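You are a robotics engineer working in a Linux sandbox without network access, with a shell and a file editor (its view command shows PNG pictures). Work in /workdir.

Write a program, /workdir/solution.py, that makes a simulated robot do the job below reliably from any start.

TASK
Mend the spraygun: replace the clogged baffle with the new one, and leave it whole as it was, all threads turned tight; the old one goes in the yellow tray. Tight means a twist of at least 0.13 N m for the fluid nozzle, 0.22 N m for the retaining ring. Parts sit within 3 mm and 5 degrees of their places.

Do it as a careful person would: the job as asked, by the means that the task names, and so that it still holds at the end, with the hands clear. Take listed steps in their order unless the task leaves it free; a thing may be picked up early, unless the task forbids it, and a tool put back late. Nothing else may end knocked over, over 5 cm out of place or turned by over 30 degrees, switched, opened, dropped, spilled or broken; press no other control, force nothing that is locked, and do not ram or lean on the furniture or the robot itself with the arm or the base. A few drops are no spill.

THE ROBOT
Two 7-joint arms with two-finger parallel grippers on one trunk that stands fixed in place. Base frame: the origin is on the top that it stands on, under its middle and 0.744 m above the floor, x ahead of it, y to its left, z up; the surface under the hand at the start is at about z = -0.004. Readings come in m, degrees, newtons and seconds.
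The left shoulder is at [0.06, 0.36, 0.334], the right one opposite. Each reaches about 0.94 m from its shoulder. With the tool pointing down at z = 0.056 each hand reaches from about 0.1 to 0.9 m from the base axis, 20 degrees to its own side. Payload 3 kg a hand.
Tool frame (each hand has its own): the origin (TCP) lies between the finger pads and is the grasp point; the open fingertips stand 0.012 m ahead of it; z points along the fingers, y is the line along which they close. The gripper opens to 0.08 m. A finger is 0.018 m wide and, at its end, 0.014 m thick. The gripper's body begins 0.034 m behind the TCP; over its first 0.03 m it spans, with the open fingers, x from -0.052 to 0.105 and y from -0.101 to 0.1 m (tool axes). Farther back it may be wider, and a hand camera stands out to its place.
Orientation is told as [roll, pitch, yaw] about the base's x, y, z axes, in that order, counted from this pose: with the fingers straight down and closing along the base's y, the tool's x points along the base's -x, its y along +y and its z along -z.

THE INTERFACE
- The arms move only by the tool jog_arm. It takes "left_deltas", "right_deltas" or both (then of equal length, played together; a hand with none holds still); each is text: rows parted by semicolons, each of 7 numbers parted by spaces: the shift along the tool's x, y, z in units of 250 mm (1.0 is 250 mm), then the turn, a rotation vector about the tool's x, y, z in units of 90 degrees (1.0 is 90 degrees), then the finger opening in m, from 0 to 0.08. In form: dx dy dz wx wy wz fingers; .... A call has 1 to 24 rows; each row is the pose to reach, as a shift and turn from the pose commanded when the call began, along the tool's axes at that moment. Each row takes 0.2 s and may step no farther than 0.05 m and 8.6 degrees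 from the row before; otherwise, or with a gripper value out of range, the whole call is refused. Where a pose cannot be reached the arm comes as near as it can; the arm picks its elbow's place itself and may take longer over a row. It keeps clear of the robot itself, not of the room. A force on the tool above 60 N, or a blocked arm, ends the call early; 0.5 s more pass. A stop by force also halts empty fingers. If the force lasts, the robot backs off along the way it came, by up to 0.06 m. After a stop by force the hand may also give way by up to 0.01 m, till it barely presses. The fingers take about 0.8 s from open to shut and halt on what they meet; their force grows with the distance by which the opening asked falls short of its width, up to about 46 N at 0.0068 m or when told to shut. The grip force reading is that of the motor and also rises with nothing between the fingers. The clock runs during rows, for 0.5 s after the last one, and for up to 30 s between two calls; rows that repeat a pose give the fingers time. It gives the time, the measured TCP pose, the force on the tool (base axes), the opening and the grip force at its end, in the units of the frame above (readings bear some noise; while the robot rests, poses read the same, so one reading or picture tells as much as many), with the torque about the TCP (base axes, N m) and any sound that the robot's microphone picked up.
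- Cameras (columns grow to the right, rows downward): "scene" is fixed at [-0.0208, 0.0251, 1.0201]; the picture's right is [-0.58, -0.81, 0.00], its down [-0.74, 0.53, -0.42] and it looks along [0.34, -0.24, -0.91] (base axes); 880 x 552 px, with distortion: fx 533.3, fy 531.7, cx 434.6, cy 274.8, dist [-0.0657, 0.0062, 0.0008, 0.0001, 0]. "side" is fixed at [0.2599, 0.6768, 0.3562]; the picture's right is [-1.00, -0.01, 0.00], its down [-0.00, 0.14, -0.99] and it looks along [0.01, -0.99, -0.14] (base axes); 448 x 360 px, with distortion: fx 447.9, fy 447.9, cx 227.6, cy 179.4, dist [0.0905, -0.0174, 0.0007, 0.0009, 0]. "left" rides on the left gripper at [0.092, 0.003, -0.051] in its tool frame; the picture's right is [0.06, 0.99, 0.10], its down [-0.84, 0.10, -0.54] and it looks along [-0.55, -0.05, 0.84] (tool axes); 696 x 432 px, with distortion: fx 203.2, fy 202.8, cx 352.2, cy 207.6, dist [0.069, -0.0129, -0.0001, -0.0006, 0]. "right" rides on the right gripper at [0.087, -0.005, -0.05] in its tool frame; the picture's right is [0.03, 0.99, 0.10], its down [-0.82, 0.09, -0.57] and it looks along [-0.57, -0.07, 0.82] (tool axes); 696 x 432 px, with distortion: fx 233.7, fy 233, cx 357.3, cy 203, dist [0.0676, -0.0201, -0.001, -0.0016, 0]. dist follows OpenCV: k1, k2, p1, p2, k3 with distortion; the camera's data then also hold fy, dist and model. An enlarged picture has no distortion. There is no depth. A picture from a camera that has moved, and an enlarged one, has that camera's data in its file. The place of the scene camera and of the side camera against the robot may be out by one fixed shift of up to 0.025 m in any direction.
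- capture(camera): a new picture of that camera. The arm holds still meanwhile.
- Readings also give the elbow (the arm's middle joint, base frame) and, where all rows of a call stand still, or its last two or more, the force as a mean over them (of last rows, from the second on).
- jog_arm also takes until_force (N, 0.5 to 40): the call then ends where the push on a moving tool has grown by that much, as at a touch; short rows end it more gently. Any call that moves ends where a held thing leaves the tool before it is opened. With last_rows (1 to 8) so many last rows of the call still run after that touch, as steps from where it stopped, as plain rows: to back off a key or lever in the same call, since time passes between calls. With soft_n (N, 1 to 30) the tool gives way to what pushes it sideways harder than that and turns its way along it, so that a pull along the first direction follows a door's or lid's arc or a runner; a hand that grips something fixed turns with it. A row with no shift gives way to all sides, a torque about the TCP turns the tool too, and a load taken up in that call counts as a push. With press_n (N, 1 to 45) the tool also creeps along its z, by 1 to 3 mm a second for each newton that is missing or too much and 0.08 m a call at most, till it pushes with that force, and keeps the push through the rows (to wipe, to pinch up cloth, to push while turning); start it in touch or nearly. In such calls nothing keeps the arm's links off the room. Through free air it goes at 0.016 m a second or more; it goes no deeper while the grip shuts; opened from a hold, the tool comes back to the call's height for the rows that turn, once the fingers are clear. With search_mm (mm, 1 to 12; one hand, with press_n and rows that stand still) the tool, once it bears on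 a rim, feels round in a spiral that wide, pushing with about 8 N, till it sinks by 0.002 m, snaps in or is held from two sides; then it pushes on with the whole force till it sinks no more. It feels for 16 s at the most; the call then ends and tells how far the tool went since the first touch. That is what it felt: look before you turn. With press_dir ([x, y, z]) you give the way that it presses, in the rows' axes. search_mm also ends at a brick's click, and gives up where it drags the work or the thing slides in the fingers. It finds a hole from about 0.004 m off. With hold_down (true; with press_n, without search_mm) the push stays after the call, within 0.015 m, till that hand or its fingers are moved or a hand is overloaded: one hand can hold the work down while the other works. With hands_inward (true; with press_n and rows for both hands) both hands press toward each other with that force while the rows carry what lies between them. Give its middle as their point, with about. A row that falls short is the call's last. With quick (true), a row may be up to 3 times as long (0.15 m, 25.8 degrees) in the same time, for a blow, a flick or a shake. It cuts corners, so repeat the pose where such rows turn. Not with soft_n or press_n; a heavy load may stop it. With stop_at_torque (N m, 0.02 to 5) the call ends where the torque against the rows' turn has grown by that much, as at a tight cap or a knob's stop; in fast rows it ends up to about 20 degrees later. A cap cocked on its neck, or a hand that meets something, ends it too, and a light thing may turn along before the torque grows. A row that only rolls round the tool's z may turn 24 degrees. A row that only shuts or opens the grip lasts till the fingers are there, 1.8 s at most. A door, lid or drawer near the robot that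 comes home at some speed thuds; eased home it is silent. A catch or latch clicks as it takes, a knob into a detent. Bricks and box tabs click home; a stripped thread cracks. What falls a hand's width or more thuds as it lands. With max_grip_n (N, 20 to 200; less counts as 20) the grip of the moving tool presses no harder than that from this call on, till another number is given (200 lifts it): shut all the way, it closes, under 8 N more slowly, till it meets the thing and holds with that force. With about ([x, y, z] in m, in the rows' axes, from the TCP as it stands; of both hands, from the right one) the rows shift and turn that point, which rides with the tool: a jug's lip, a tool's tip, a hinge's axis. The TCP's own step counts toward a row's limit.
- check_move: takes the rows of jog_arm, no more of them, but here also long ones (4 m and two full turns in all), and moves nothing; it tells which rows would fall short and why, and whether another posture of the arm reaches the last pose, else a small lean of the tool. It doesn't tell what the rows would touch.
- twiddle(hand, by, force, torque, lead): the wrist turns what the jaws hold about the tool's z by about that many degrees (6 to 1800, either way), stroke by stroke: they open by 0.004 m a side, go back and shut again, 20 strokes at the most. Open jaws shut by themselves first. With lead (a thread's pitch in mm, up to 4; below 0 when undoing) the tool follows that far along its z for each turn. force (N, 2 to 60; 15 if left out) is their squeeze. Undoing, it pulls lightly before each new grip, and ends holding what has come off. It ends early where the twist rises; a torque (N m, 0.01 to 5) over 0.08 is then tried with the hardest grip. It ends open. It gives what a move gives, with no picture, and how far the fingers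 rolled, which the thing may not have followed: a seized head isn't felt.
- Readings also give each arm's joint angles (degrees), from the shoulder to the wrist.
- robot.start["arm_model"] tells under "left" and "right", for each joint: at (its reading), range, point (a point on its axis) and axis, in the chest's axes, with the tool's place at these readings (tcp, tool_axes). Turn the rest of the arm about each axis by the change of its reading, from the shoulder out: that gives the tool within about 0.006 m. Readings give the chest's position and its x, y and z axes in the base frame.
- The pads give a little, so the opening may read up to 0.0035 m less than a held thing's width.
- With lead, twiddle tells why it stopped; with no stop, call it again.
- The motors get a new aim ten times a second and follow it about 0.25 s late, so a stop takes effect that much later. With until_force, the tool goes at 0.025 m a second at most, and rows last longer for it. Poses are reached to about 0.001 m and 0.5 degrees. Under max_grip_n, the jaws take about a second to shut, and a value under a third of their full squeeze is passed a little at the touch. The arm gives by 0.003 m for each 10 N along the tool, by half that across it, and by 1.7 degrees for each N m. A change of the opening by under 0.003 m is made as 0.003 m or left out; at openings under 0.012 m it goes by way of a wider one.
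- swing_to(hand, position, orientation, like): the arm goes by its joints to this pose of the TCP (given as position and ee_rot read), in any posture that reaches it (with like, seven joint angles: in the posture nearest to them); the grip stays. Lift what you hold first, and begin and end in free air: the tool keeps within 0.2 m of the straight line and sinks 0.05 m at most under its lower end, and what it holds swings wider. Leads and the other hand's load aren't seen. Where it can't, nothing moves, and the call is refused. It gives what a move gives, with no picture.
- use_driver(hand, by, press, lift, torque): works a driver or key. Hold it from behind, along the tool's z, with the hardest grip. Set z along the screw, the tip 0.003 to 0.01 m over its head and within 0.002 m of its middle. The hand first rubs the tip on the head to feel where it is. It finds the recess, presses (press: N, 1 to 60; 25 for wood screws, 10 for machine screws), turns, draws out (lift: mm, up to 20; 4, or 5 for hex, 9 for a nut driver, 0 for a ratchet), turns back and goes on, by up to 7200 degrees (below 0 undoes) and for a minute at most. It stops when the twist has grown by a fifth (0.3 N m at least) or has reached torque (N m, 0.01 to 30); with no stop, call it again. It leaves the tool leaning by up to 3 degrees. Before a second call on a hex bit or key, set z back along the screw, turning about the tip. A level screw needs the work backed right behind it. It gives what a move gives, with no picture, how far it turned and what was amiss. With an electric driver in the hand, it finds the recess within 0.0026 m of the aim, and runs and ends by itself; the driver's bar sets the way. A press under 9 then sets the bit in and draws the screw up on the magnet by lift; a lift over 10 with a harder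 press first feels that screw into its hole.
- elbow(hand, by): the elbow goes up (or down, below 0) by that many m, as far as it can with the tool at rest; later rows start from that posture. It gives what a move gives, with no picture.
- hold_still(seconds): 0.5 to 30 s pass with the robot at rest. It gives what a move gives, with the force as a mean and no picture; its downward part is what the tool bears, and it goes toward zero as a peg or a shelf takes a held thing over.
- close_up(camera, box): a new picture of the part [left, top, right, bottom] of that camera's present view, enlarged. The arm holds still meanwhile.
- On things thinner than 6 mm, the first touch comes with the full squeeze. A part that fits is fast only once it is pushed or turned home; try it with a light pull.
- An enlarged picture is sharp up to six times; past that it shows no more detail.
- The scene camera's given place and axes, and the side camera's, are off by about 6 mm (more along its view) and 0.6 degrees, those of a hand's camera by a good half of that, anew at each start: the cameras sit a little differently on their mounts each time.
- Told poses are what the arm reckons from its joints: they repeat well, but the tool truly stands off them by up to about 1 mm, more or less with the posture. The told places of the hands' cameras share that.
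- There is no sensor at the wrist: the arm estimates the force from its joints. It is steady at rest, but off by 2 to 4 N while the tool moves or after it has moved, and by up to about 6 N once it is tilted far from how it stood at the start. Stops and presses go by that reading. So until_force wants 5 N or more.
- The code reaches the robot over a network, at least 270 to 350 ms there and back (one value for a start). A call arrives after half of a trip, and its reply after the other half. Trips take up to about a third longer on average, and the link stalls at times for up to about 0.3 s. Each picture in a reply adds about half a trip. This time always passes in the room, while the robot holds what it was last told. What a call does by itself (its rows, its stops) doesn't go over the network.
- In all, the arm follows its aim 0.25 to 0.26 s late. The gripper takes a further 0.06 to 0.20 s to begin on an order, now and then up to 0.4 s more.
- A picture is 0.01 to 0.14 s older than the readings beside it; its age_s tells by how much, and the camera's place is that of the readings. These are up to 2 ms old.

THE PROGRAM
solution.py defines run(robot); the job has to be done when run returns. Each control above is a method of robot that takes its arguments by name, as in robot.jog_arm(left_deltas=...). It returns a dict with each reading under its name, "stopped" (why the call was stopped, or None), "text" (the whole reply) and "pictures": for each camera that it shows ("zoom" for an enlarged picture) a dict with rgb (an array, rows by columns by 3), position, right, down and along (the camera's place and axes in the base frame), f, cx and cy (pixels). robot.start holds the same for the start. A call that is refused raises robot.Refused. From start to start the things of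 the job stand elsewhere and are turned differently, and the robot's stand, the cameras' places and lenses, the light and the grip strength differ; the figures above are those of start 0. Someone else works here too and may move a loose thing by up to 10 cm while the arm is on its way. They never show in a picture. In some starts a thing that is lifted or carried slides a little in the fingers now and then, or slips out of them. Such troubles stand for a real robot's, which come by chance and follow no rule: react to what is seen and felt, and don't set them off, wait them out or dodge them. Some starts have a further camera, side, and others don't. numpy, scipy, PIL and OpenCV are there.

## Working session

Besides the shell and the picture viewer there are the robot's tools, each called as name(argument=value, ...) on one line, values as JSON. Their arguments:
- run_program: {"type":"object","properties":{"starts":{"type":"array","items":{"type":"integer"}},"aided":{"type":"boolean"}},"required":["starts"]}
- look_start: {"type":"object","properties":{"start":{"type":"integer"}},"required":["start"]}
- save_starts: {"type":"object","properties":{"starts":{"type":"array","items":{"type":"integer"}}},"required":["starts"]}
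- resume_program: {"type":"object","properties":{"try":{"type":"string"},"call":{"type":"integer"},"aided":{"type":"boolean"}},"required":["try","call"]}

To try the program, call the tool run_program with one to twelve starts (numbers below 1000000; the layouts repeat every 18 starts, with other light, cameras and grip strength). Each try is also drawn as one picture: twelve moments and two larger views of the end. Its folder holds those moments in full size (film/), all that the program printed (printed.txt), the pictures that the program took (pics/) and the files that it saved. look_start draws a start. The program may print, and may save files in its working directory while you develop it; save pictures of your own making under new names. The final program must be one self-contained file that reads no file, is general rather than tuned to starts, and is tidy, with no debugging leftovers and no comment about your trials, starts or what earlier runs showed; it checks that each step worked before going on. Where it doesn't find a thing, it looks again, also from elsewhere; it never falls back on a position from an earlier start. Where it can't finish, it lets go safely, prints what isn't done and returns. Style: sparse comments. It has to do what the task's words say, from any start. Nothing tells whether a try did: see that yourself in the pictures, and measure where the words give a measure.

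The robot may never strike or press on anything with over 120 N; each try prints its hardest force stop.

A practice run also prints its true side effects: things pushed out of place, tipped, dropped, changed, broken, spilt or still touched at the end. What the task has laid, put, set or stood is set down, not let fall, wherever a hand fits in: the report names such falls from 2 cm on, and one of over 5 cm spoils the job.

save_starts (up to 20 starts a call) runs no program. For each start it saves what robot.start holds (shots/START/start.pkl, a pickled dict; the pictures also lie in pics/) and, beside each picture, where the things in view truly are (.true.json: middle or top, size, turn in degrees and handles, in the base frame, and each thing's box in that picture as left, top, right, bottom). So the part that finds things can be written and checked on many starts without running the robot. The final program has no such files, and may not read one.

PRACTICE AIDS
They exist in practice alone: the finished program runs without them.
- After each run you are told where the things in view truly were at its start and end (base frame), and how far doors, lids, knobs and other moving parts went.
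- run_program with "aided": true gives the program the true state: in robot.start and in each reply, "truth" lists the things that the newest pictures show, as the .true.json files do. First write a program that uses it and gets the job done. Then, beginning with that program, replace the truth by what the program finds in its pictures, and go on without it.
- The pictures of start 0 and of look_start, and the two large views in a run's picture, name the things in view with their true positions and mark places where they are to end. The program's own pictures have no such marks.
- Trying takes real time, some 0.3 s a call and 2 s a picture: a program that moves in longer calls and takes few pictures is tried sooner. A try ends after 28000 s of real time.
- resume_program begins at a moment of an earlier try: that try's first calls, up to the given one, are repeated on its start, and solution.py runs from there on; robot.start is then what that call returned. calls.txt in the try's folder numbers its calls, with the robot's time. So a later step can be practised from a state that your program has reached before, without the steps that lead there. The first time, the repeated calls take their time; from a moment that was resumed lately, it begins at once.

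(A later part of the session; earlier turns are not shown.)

View /workdir/pics/scenes0.jpg

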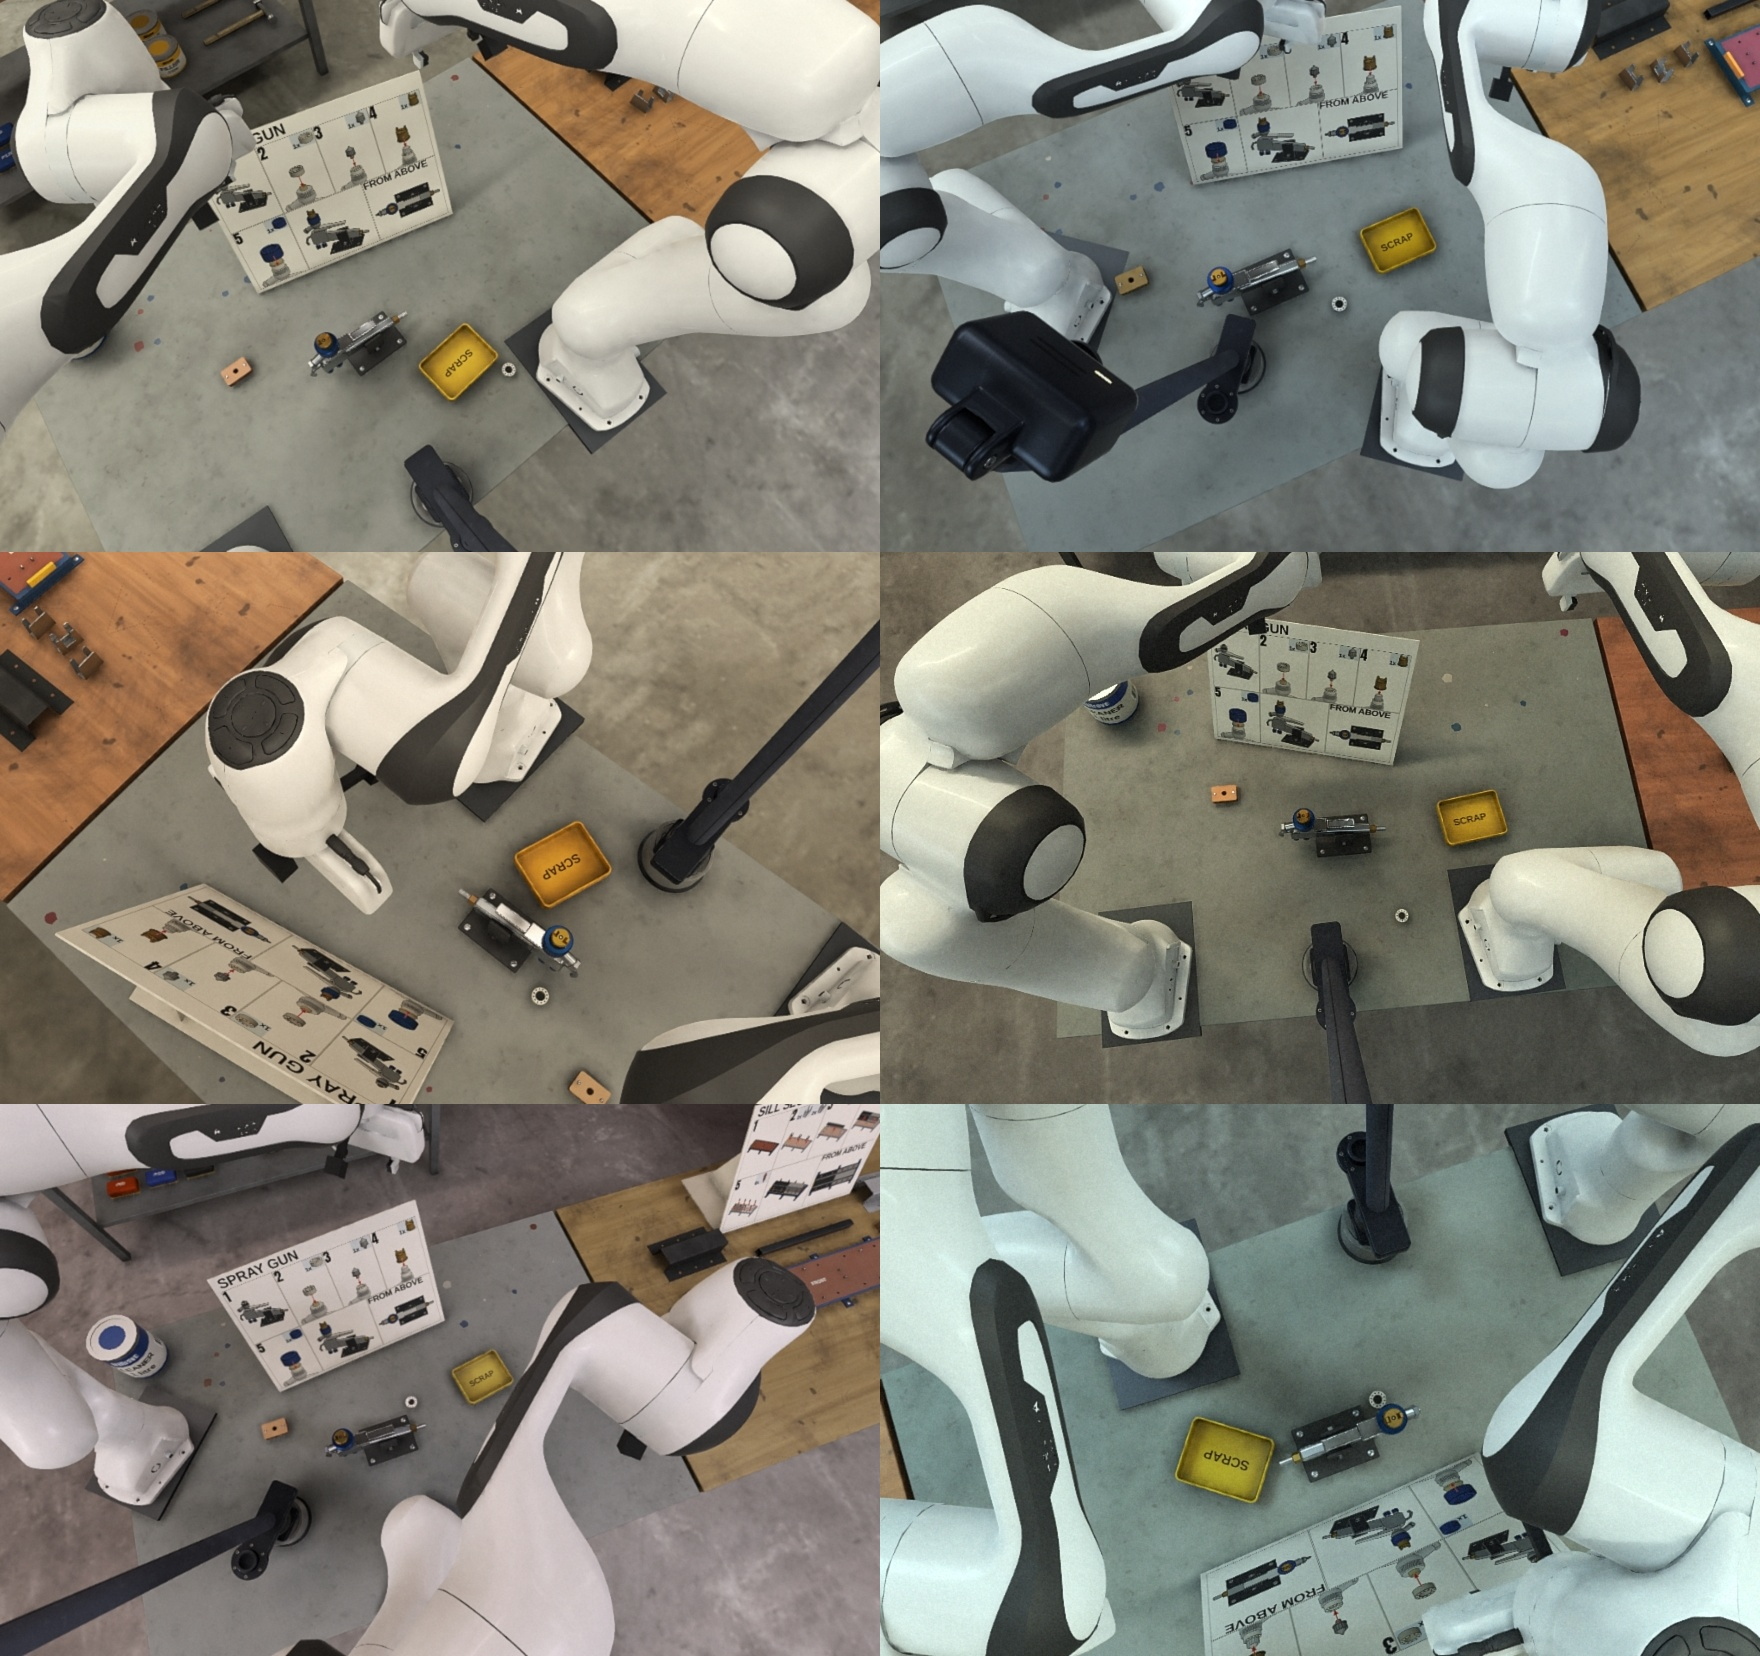

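View /workdir/pics/scenes1.jpg

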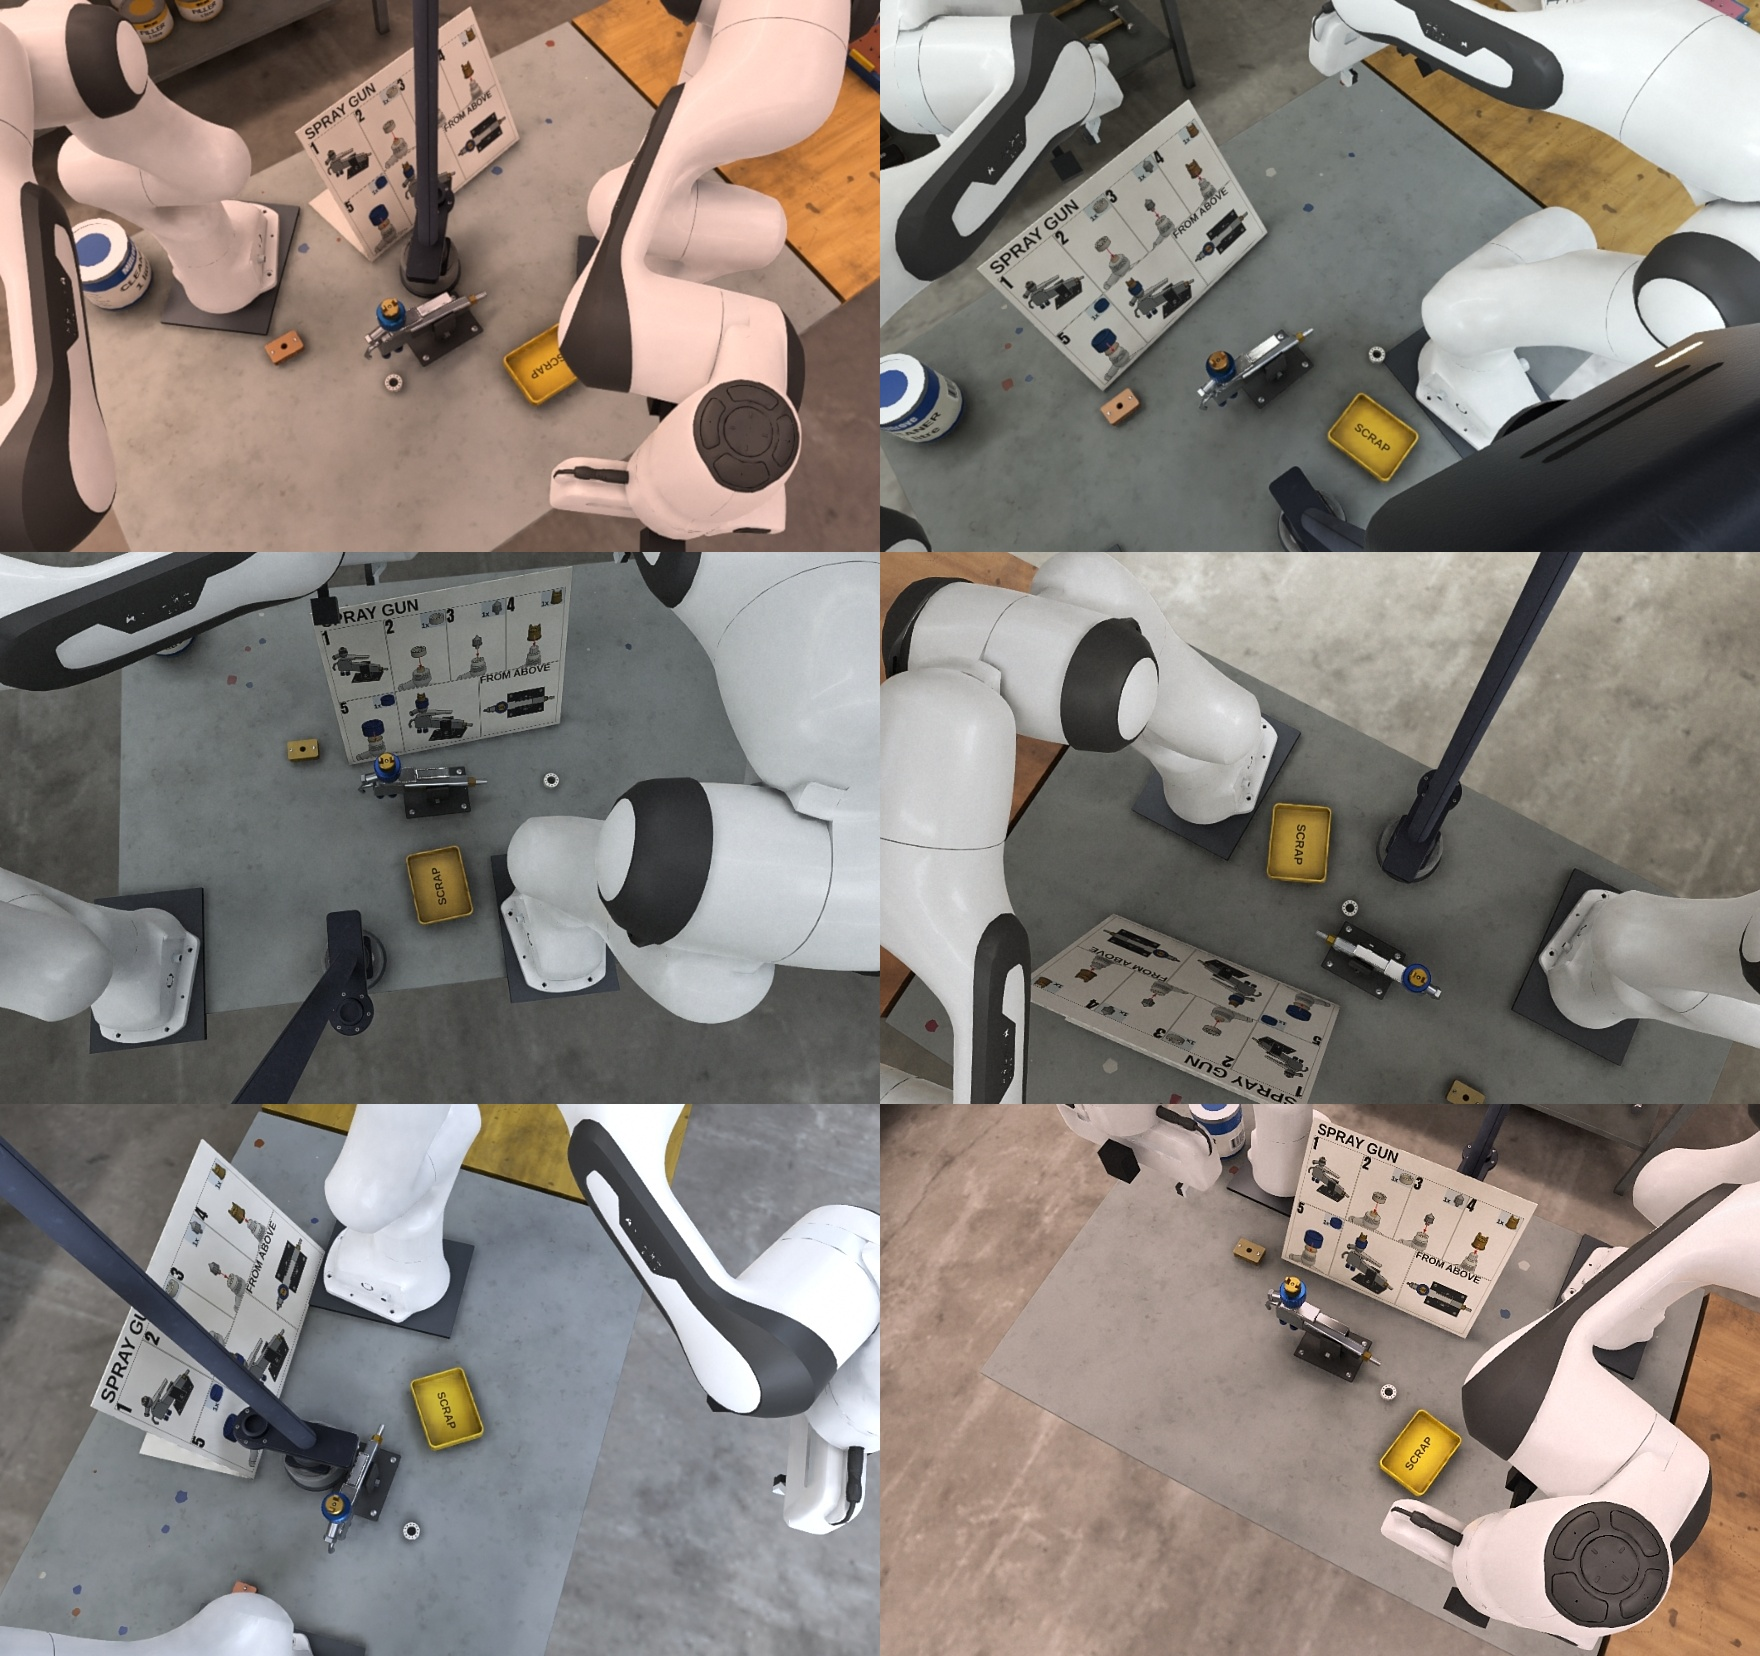

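View /workdir/pics/scenes2.jpg

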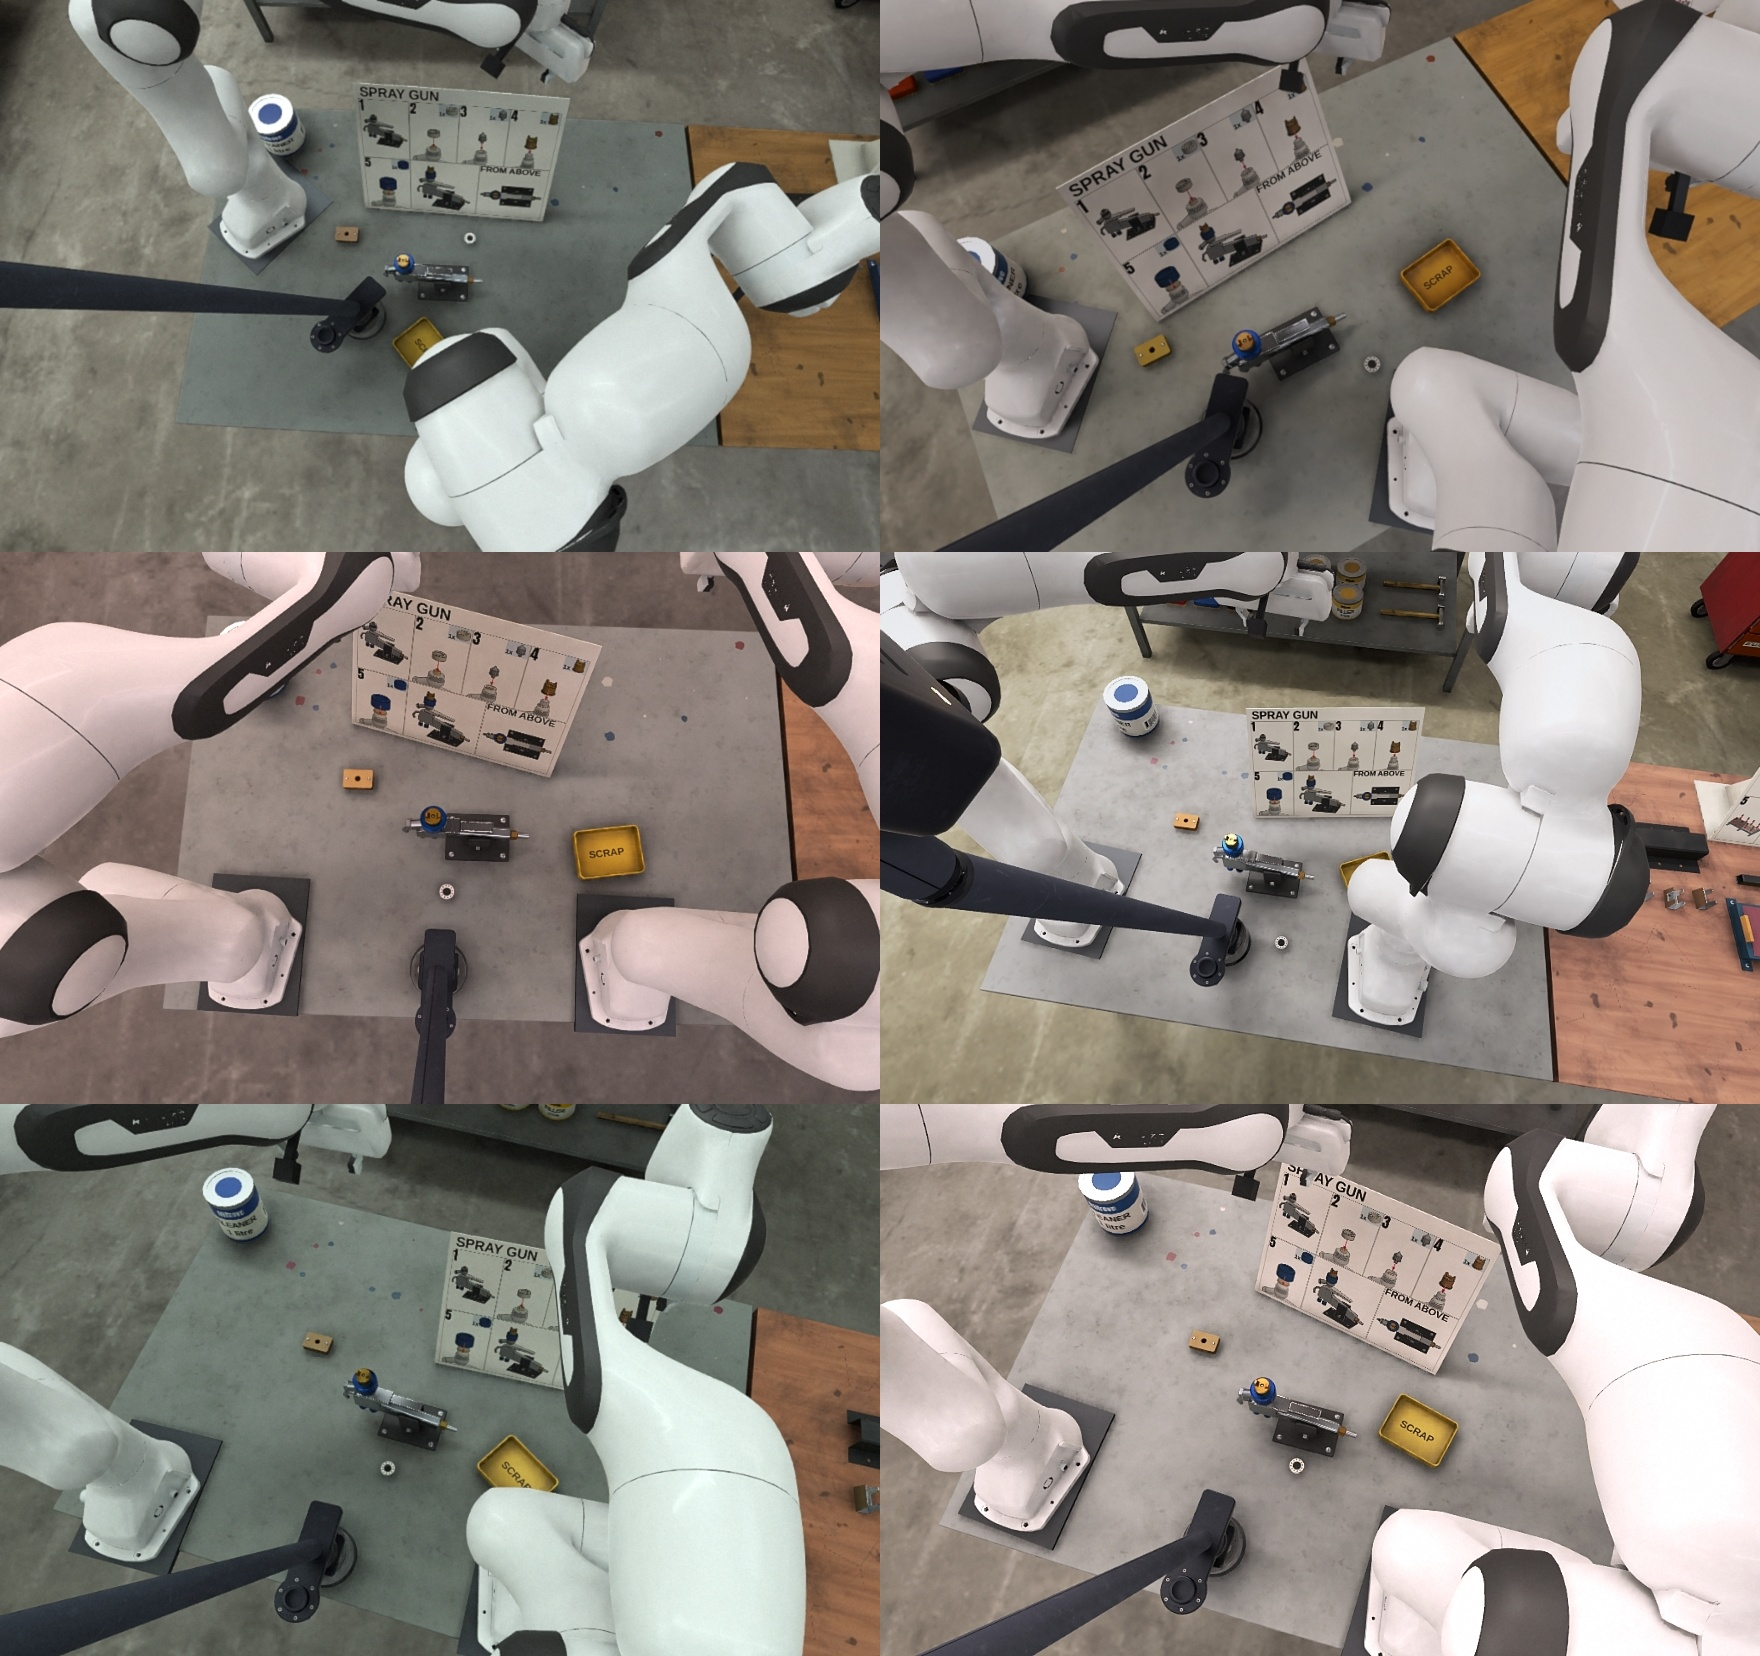

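```bash
cd /workdir; cat > solution.py <<'E'
import numpy as np, pickle
def run(robot):
    r=robot.close_up(camera="scene", box=[200,65,460,300])
    print({k:v for k,v in r.items() if k!='pictures'})
    print({k:(v if k!='rgb' else v.shape) for k,v in r['pictures']['zoom'].items()})
    robot.close_up(camera="scene", box=[295,300,415,385])
    robot.close_up(camera="side", box=[170,220,250,290])
    robot.close_up(camera="left", box=[420,60,480,105])
    robot.close_up(camera="scene", box=[470,345,550,395])
    robot.close_up(camera="scene", box=[270,110,430,210])
    print([a for a in dir(robot) if not a.startswith('_')])
E
```

```text
(no output)
```

run_program(starts=[0], aided=true)

```text
start 0: the program ran to its end; ended at 3 s after 6 calls; force stops 0; side effects: none; picture: runs/002_start0/film.png
truly, at the start (base frame, m): baffle middle [0.107, -0.232, 0.002], turned -63.0 degrees; air cap middle [0.299, 0.026, 0.159], turned -87.0 degrees; retaining ring middle [0.299, 0.026, 0.138], turned -87.0 degrees; yellow tray top [0.174, -0.162, 0.0], turned 98.0 degrees; leaflet middle [0.584, -0.147, 0.135], turned -100.0 degrees
truly, at the end (base frame, m): baffle middle [0.107, -0.232, 0.002], turned -63.0 degrees; air cap middle [0.299, 0.026, 0.159], turned -87.0 degrees; retaining ring middle [0.299, 0.026, 0.138], turned -87.0 degrees; yellow tray top [0.174, -0.162, 0.0], turned 98.0 degrees; leaflet middle [0.584, -0.147, 0.135], turned -100.0 degrees
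{'stopped': None, 'text': '2.27 times; it has an f, cx and cy of its own', '2.27 times; it has an f, cx and cy of its own': '', 'truth': [{'name': 'baffle', 'centre': [0.107, -0.232, 0.002], 'size': [0.025, 0.025, 0.01], 'yaw': -63.0, 'tilt': 0, 'foot_top_z': [-0.004, 0.007]}, {'name': 'air cap', 'centre': [0.299, 0.026, 0.159], 'size': [0.028, 0.028, 0.031], 'yaw': -87.0, 'tilt': 0, 'foot_top_z': [0.144, 0.174]}, {'name': 'retaining ring', 'centre': [0.299, 0.026, 0.138], 'size': [0.038, 0.038, 0.024], 'yaw': -87.0, 'tilt': 0, 'foot_top_z': [0.126, 0.15]}, {'name': 'yellow tray', 'top': [0.174, -0.162, 0.0], 'size': [0.121, 0.088], 'yaw': 98.0}, {'name': 'leaflet', 'centre': [0.584, -0.147, 0.135], 'size': [0.44, 0.202, 0.278], 'yaw': -100.0, 'tilt': 0, 'foot_top_z': [-0.004, 0.274]}]}
{'position': array([-0.0208,  0.0251,  1.0201]), 'right': array([-0.5795, -0.815 ,  0.    ]), 'down': array([-0.7406,  0.5266, -0.4173]), 'along': array([ 0.3401, -0.2418, -0.9088]), 'f': 1212.2, 'cx': 684.0, 'cy': 490.4, 'age_s': 0.043, 'rgb': (548, 880, 3)}
['Refused', 'start']
```

```bash
cd /workdir; ls -R runs | head -60; cat runs/002_start0/calls.txt; cat runs/002_start0/pics/*zoom.json; python3 -c "
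import cv2,glob
for f in sorted(glob.glob('runs/002_start0/pics/*zoom.png')): print(f,cv2.imread(f).shape)"
```

```text
runs:
002_start0

runs/002_start0:
calls.txt
film
film.png
pics
printed.txt
solution.py

runs/002_start0/film:
00_0s.png
01_0s.png
02_0s.png
03_0s.png
04_0s.png
05_0s.png
06_3s.png
07_3s.png
08_3s.png
09_3s.png
10_3s.png
11_3s.png

runs/002_start0/pics:
000_left.json
000_left.png
000_right.json
000_right.png
000_scene.json
000_scene.png
000_side.json
000_side.png
001_zoom.json
001_zoom.png
002_zoom.json
002_zoom.png
003_zoom.json
003_zoom.png
004_zoom.json
004_zoom.png
005_zoom.json
005_zoom.png
006_zoom.json
006_zoom.png
1 0.2 s close_up
2 0.8 s close_up
3 1.3 s close_up
4 1.8 s close_up
5 2.3 s close_up
6 2.8 s close_up
{"position": [-0.0208, 0.0251, 1.0201], "right": [-0.5795, -0.815, 0.0], "down": [-0.7406, 0.5266, -0.4173], "along": [0.3401, -0.2418, -0.9088], "f": 1212.2, "cx": 684.0, "cy": 490.4, "age_s": 0.043}{"position": [-0.0208, 0.0251, 1.0201], "right": [-0.5795, -0.815, 0.0], "down": [-0.7406, 0.5266, -0.4173], "along": [0.3401, -0.2418, -0.9088], "f": 3403.9, "cx": 951.2, "cy": -161.8, "age_s": 0.049}{"position": [0.2599, 0.6768, 0.3562], "right": [-0.9999, -0.011, 0.0], "down": [-0.0015, 0.1399, -0.9902], "along": [0.0109, -0.9901, -0.1399], "f": 2313.5, "cx": 314.5, "cy": -209.5, "age_s": 0.049}{"position": [0.3888, 0.0684, 0.4639], "right": [-0.0596, 0.993, -0.1023], "down": [0.8353, 0.1058, 0.5395], "along": [0.5465, -0.0533, -0.8357], "f": 2028.9, "cx": -594.8, "cy": 1424.5, "age_s": 0.02}{"position": [-0.0208, 0.0251, 1.0201], "right": [-0.5795, -0.815, 0.0], "down": [-0.7406, 0.5266, -0.4173], "along": [0.3401, -0.2418, -0.9088], "f": 5755.1, "cx": -378.0, "cy": -760.5, "age_s": 0.025}{"position": [-0.0208, 0.0251, 1.0201], "right":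 [-0.5795, -0.815, 0.0], "down": [-0.7406, 0.5266, -0.4173], "along": [0.3401, -0.2418, -0.9088], "f": 2850.6, "cx": 898.2, "cy": 896.0, "age_s": 0.032}runs/002_start0/pics/001_zoom.png (548, 880, 3)
runs/002_start0/pics/002_zoom.png (548, 880, 3)
runs/002_start0/pics/003_zoom.png (358, 448, 3)
runs/002_start0/pics/004_zoom.png (434, 696, 3)
runs/002_start0/pics/005_zoom.png (548, 880, 3)
runs/002_start0/pics/006_zoom.png (548, 880, 3)
```

```bash
cd /workdir; mkdir -p dev; cat > dev/mont.py <<'E'
import cv2,sys,numpy as np
# usage: mont.py out cols width files...
out=sys.argv[1]; cols=int(sys.argv[2]); w=int(sys.argv[3]); fs=sys.argv[4:]
ims=[]
for f in fs:
    im=cv2.imread(f); h=int(im.shape[0]*w/im.shape[1]); im=cv2.resize(im,(w,h),interpolation=cv2.INTER_AREA)
    cv2.putText(im,'/'.join(f.replace('/pics','').split('/')[-2:])[:-4],(3,12),0,0.4,(0,0,255),1); ims.append(im)
H=max(i.shape[0] for i in ims)
ims=[np.pad(i,((0,H-i.shape[0]),(0,0),(0,0))) for i in ims]
while len(ims)%cols: ims.append(np.zeros_like(ims[0]))
cv2.imwrite(out,np.vstack([np.hstack(ims[i:i+cols]) for i in range(0,len(ims),cols)]))
E
python3 dev/mont.py pics/m.jpg 2 800 runs/002_start0/pics/*zoom.png
```

```text
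(no output)
```

View /workdir/pics/m.jpg

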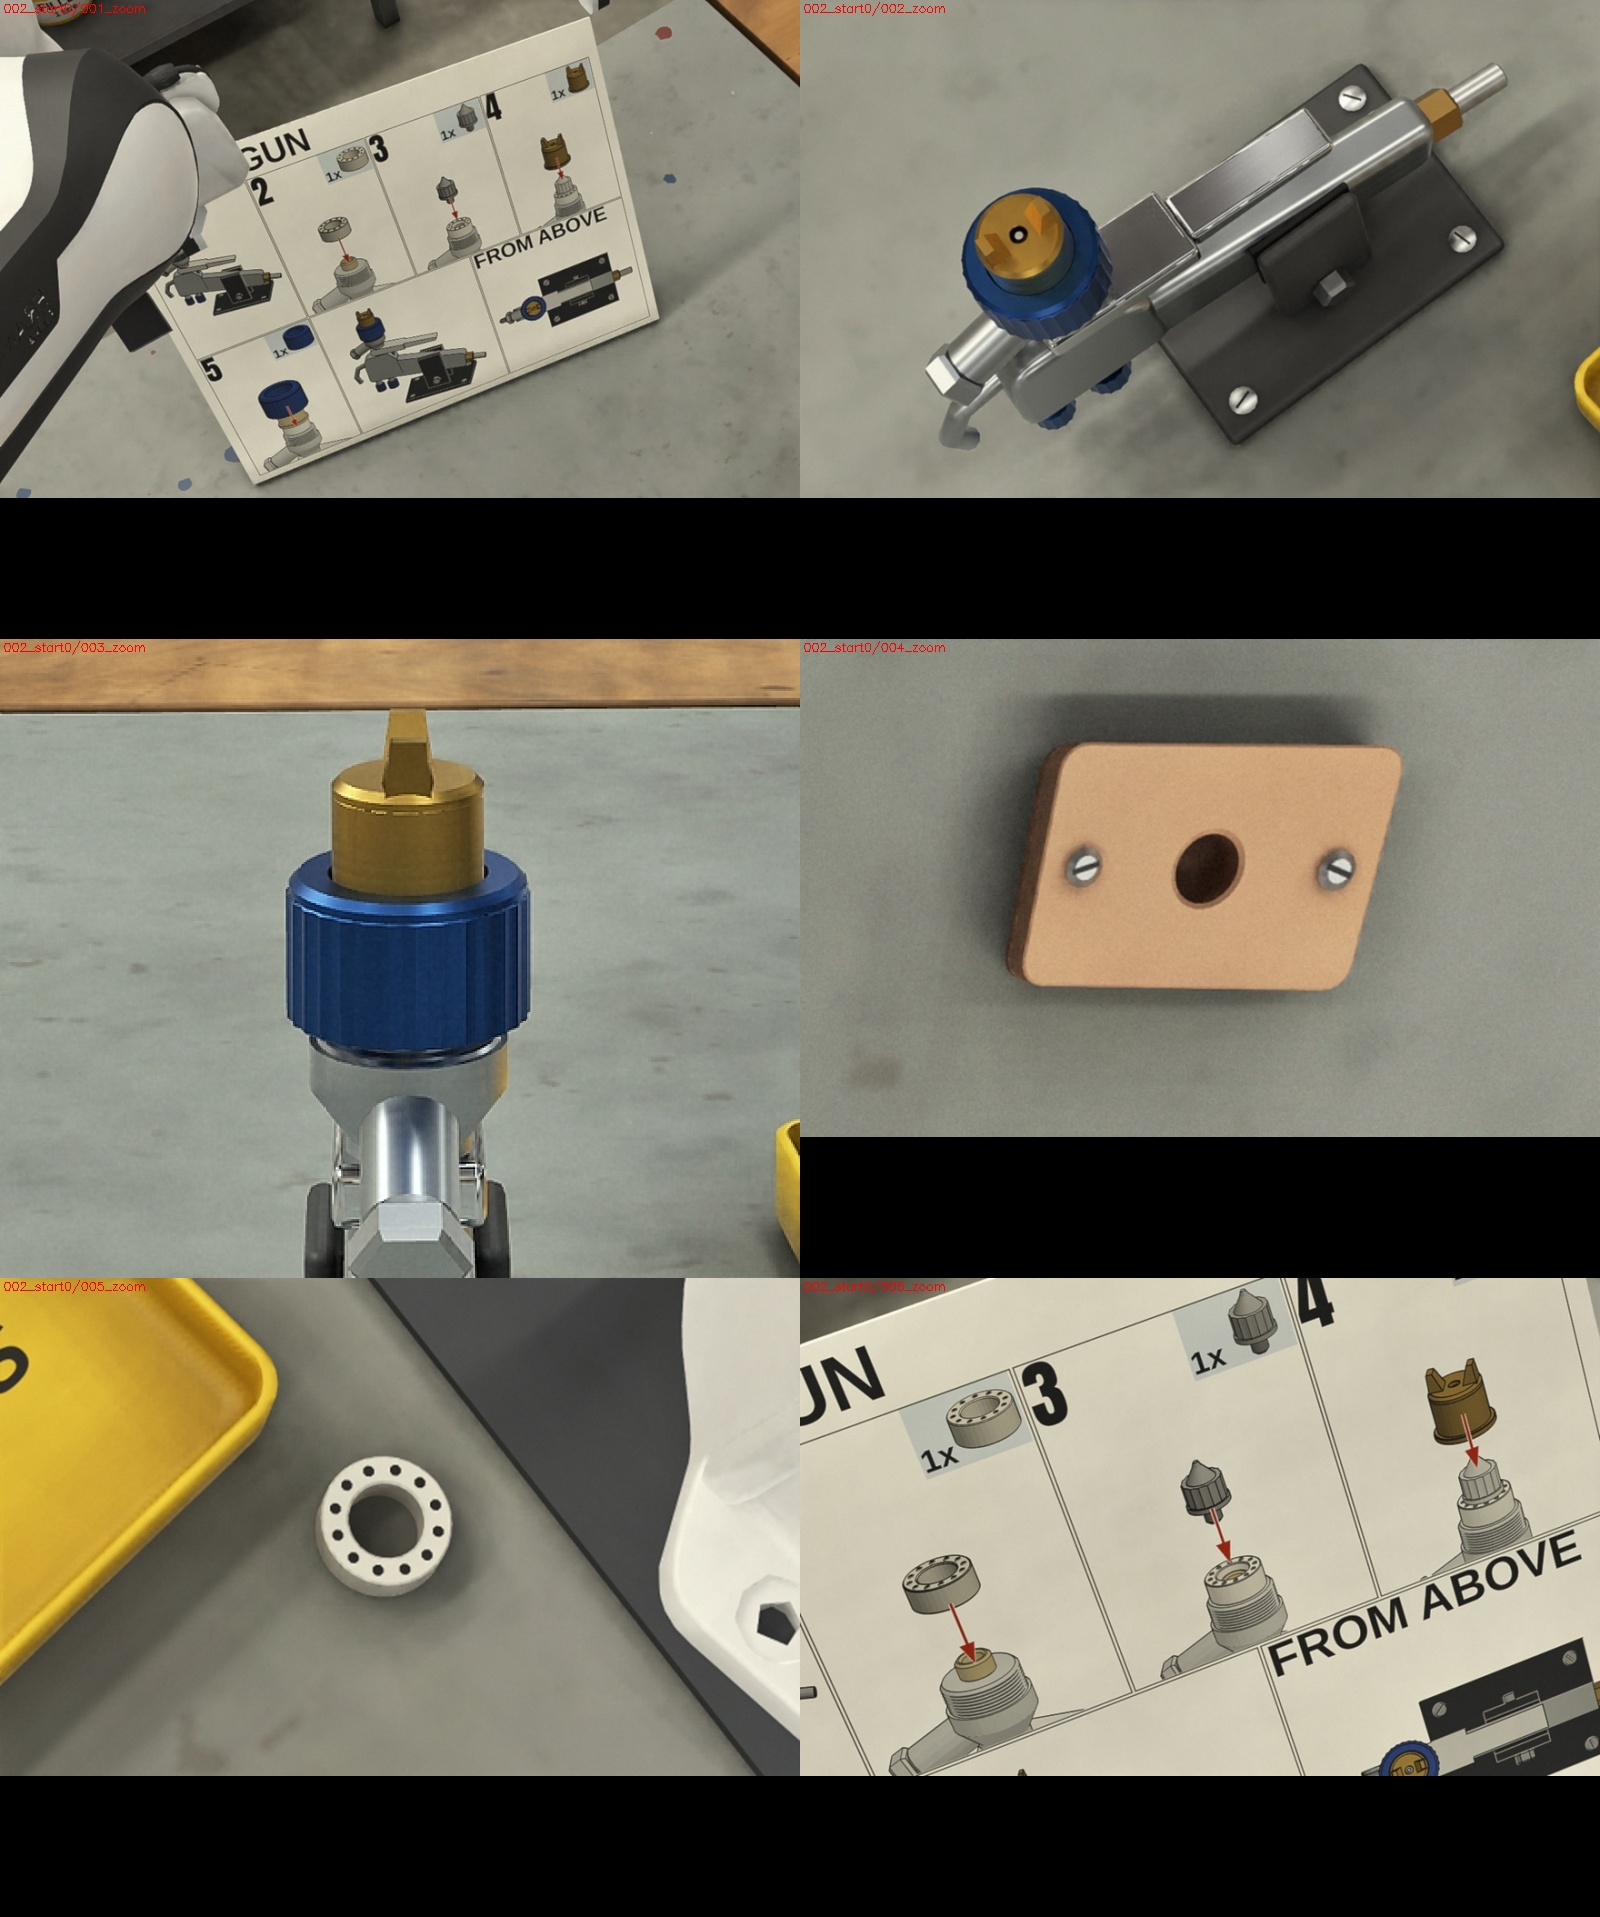

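```bash
cd /workdir; python3 dev/mont.py pics/m.jpg 4 448 $(for s in 1 2 4 5 6 9 10 11 12 13 15 8; do echo shots/$s/pics/000_side.png; done)
```

```text
(no output)
```

View /workdir/pics/m.jpg

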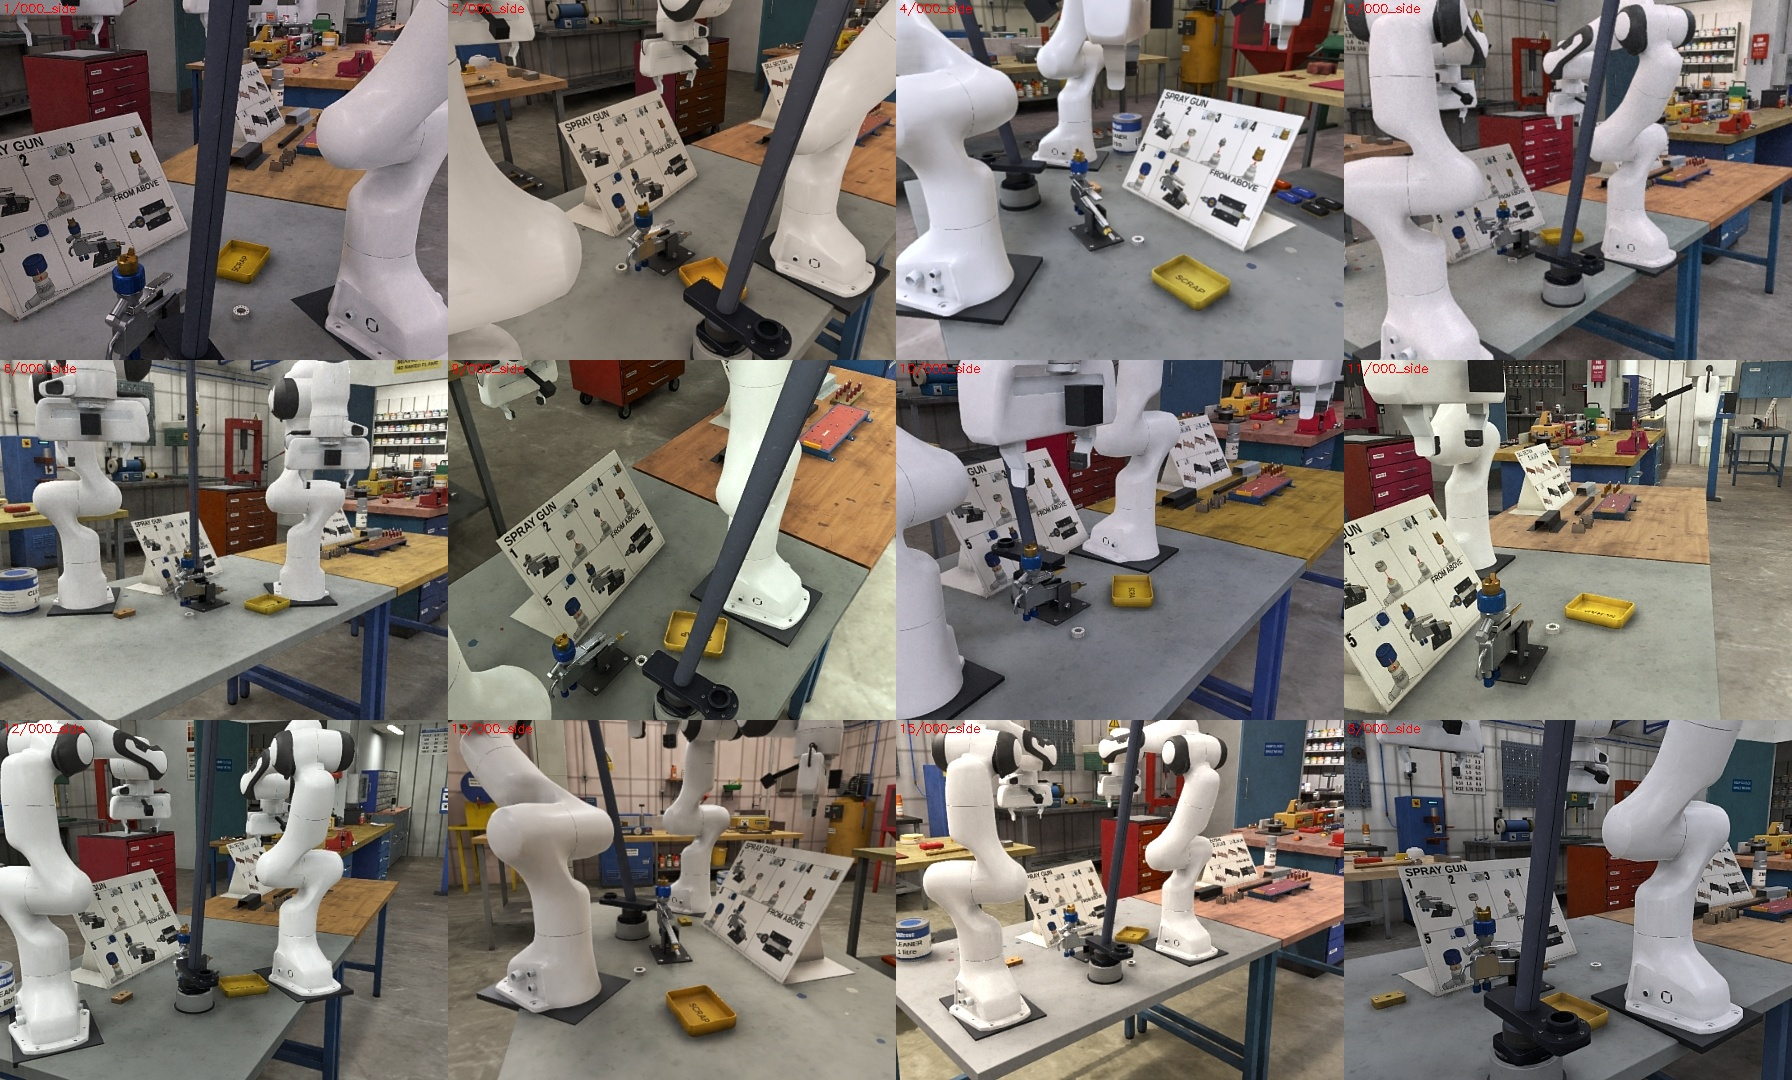

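save_starts(starts=[18,19,20,21,22,23,24,25,26,27,28,29,30,31,32,33,34,35])

```text
shots/18: start.pkl, pics/000_scene.true.json, pics/000_right.true.json, pics/000_left.true.json, pics/000_side.true.json
shots/19: start.pkl, pics/000_scene.true.json, pics/000_right.true.json, pics/000_left.true.json, pics/000_side.true.json
shots/20: start.pkl, pics/000_scene.true.json, pics/000_right.true.json, pics/000_left.true.json, pics/000_side.true.json
shots/21: start.pkl, pics/000_scene.true.json, pics/000_right.true.json, pics/000_left.true.json, pics/000_side.true.json
shots/22: start.pkl, pics/000_scene.true.json, pics/000_right.true.json, pics/000_left.true.json, pics/000_side.true.json
shots/23: start.pkl, pics/000_scene.true.json, pics/000_right.true.json, pics/000_left.true.json, pics/000_side.true.json
shots/24: start.pkl, pics/000_scene.true.json, pics/000_right.true.json, pics/000_left.true.json, pics/000_side.true.json
shots/25: start.pkl, pics/000_scene.true.json, pics/000_right.true.json, pics/000_left.true.json, pics/000_side.true.json
shots/26: start.pkl, pics/000_scene.true.json, pics/000_right.true.json, pics/000_left.true.json, pics/000_side.true.json
shots/27: start.pkl, pics/000_scene.true.json, pics/000_right.true.json, pics/000_left.true.json, pics/000_side.true.json
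shots/28: start.pkl, pics/000_scene.true.json, pics/000_right.true.json, pics/000_left.true.json, pics/000_side.true.json
shots/29: start.pkl, pics/000_scene.true.json, pics/000_right.true.json, pics/000_left.true.json, pics/000_side.true.json
shots/30: start.pkl, pics/000_scene.true.json, pics/000_right.true.json, pics/000_left.true.json, pics/000_side.true.json
shots/31: start.pkl, pics/000_scene.true.json, pics/000_right.true.json, pics/000_left.true.json, pics/000_side.true.json
shots/32: start.pkl, pics/000_scene.true.json, pics/000_right.true.json, pics/000_left.true.json, pics/000_side.true.json
shots/33: start.pkl, pics/000_scene.true.json, pics/000_right.true.json, pics/000_left.true.json, pics/000_side.true.json
shots/34: start.pkl, pics/000_scene.true.json, pics/000_right.true.json, pics/000_left.true.json, pics/000_side.true.json
shots/35: start.pkl, pics/000_scene.true.json, pics/000_right.true.json, pics/000_left.true.json, pics/000_side.true.json
```

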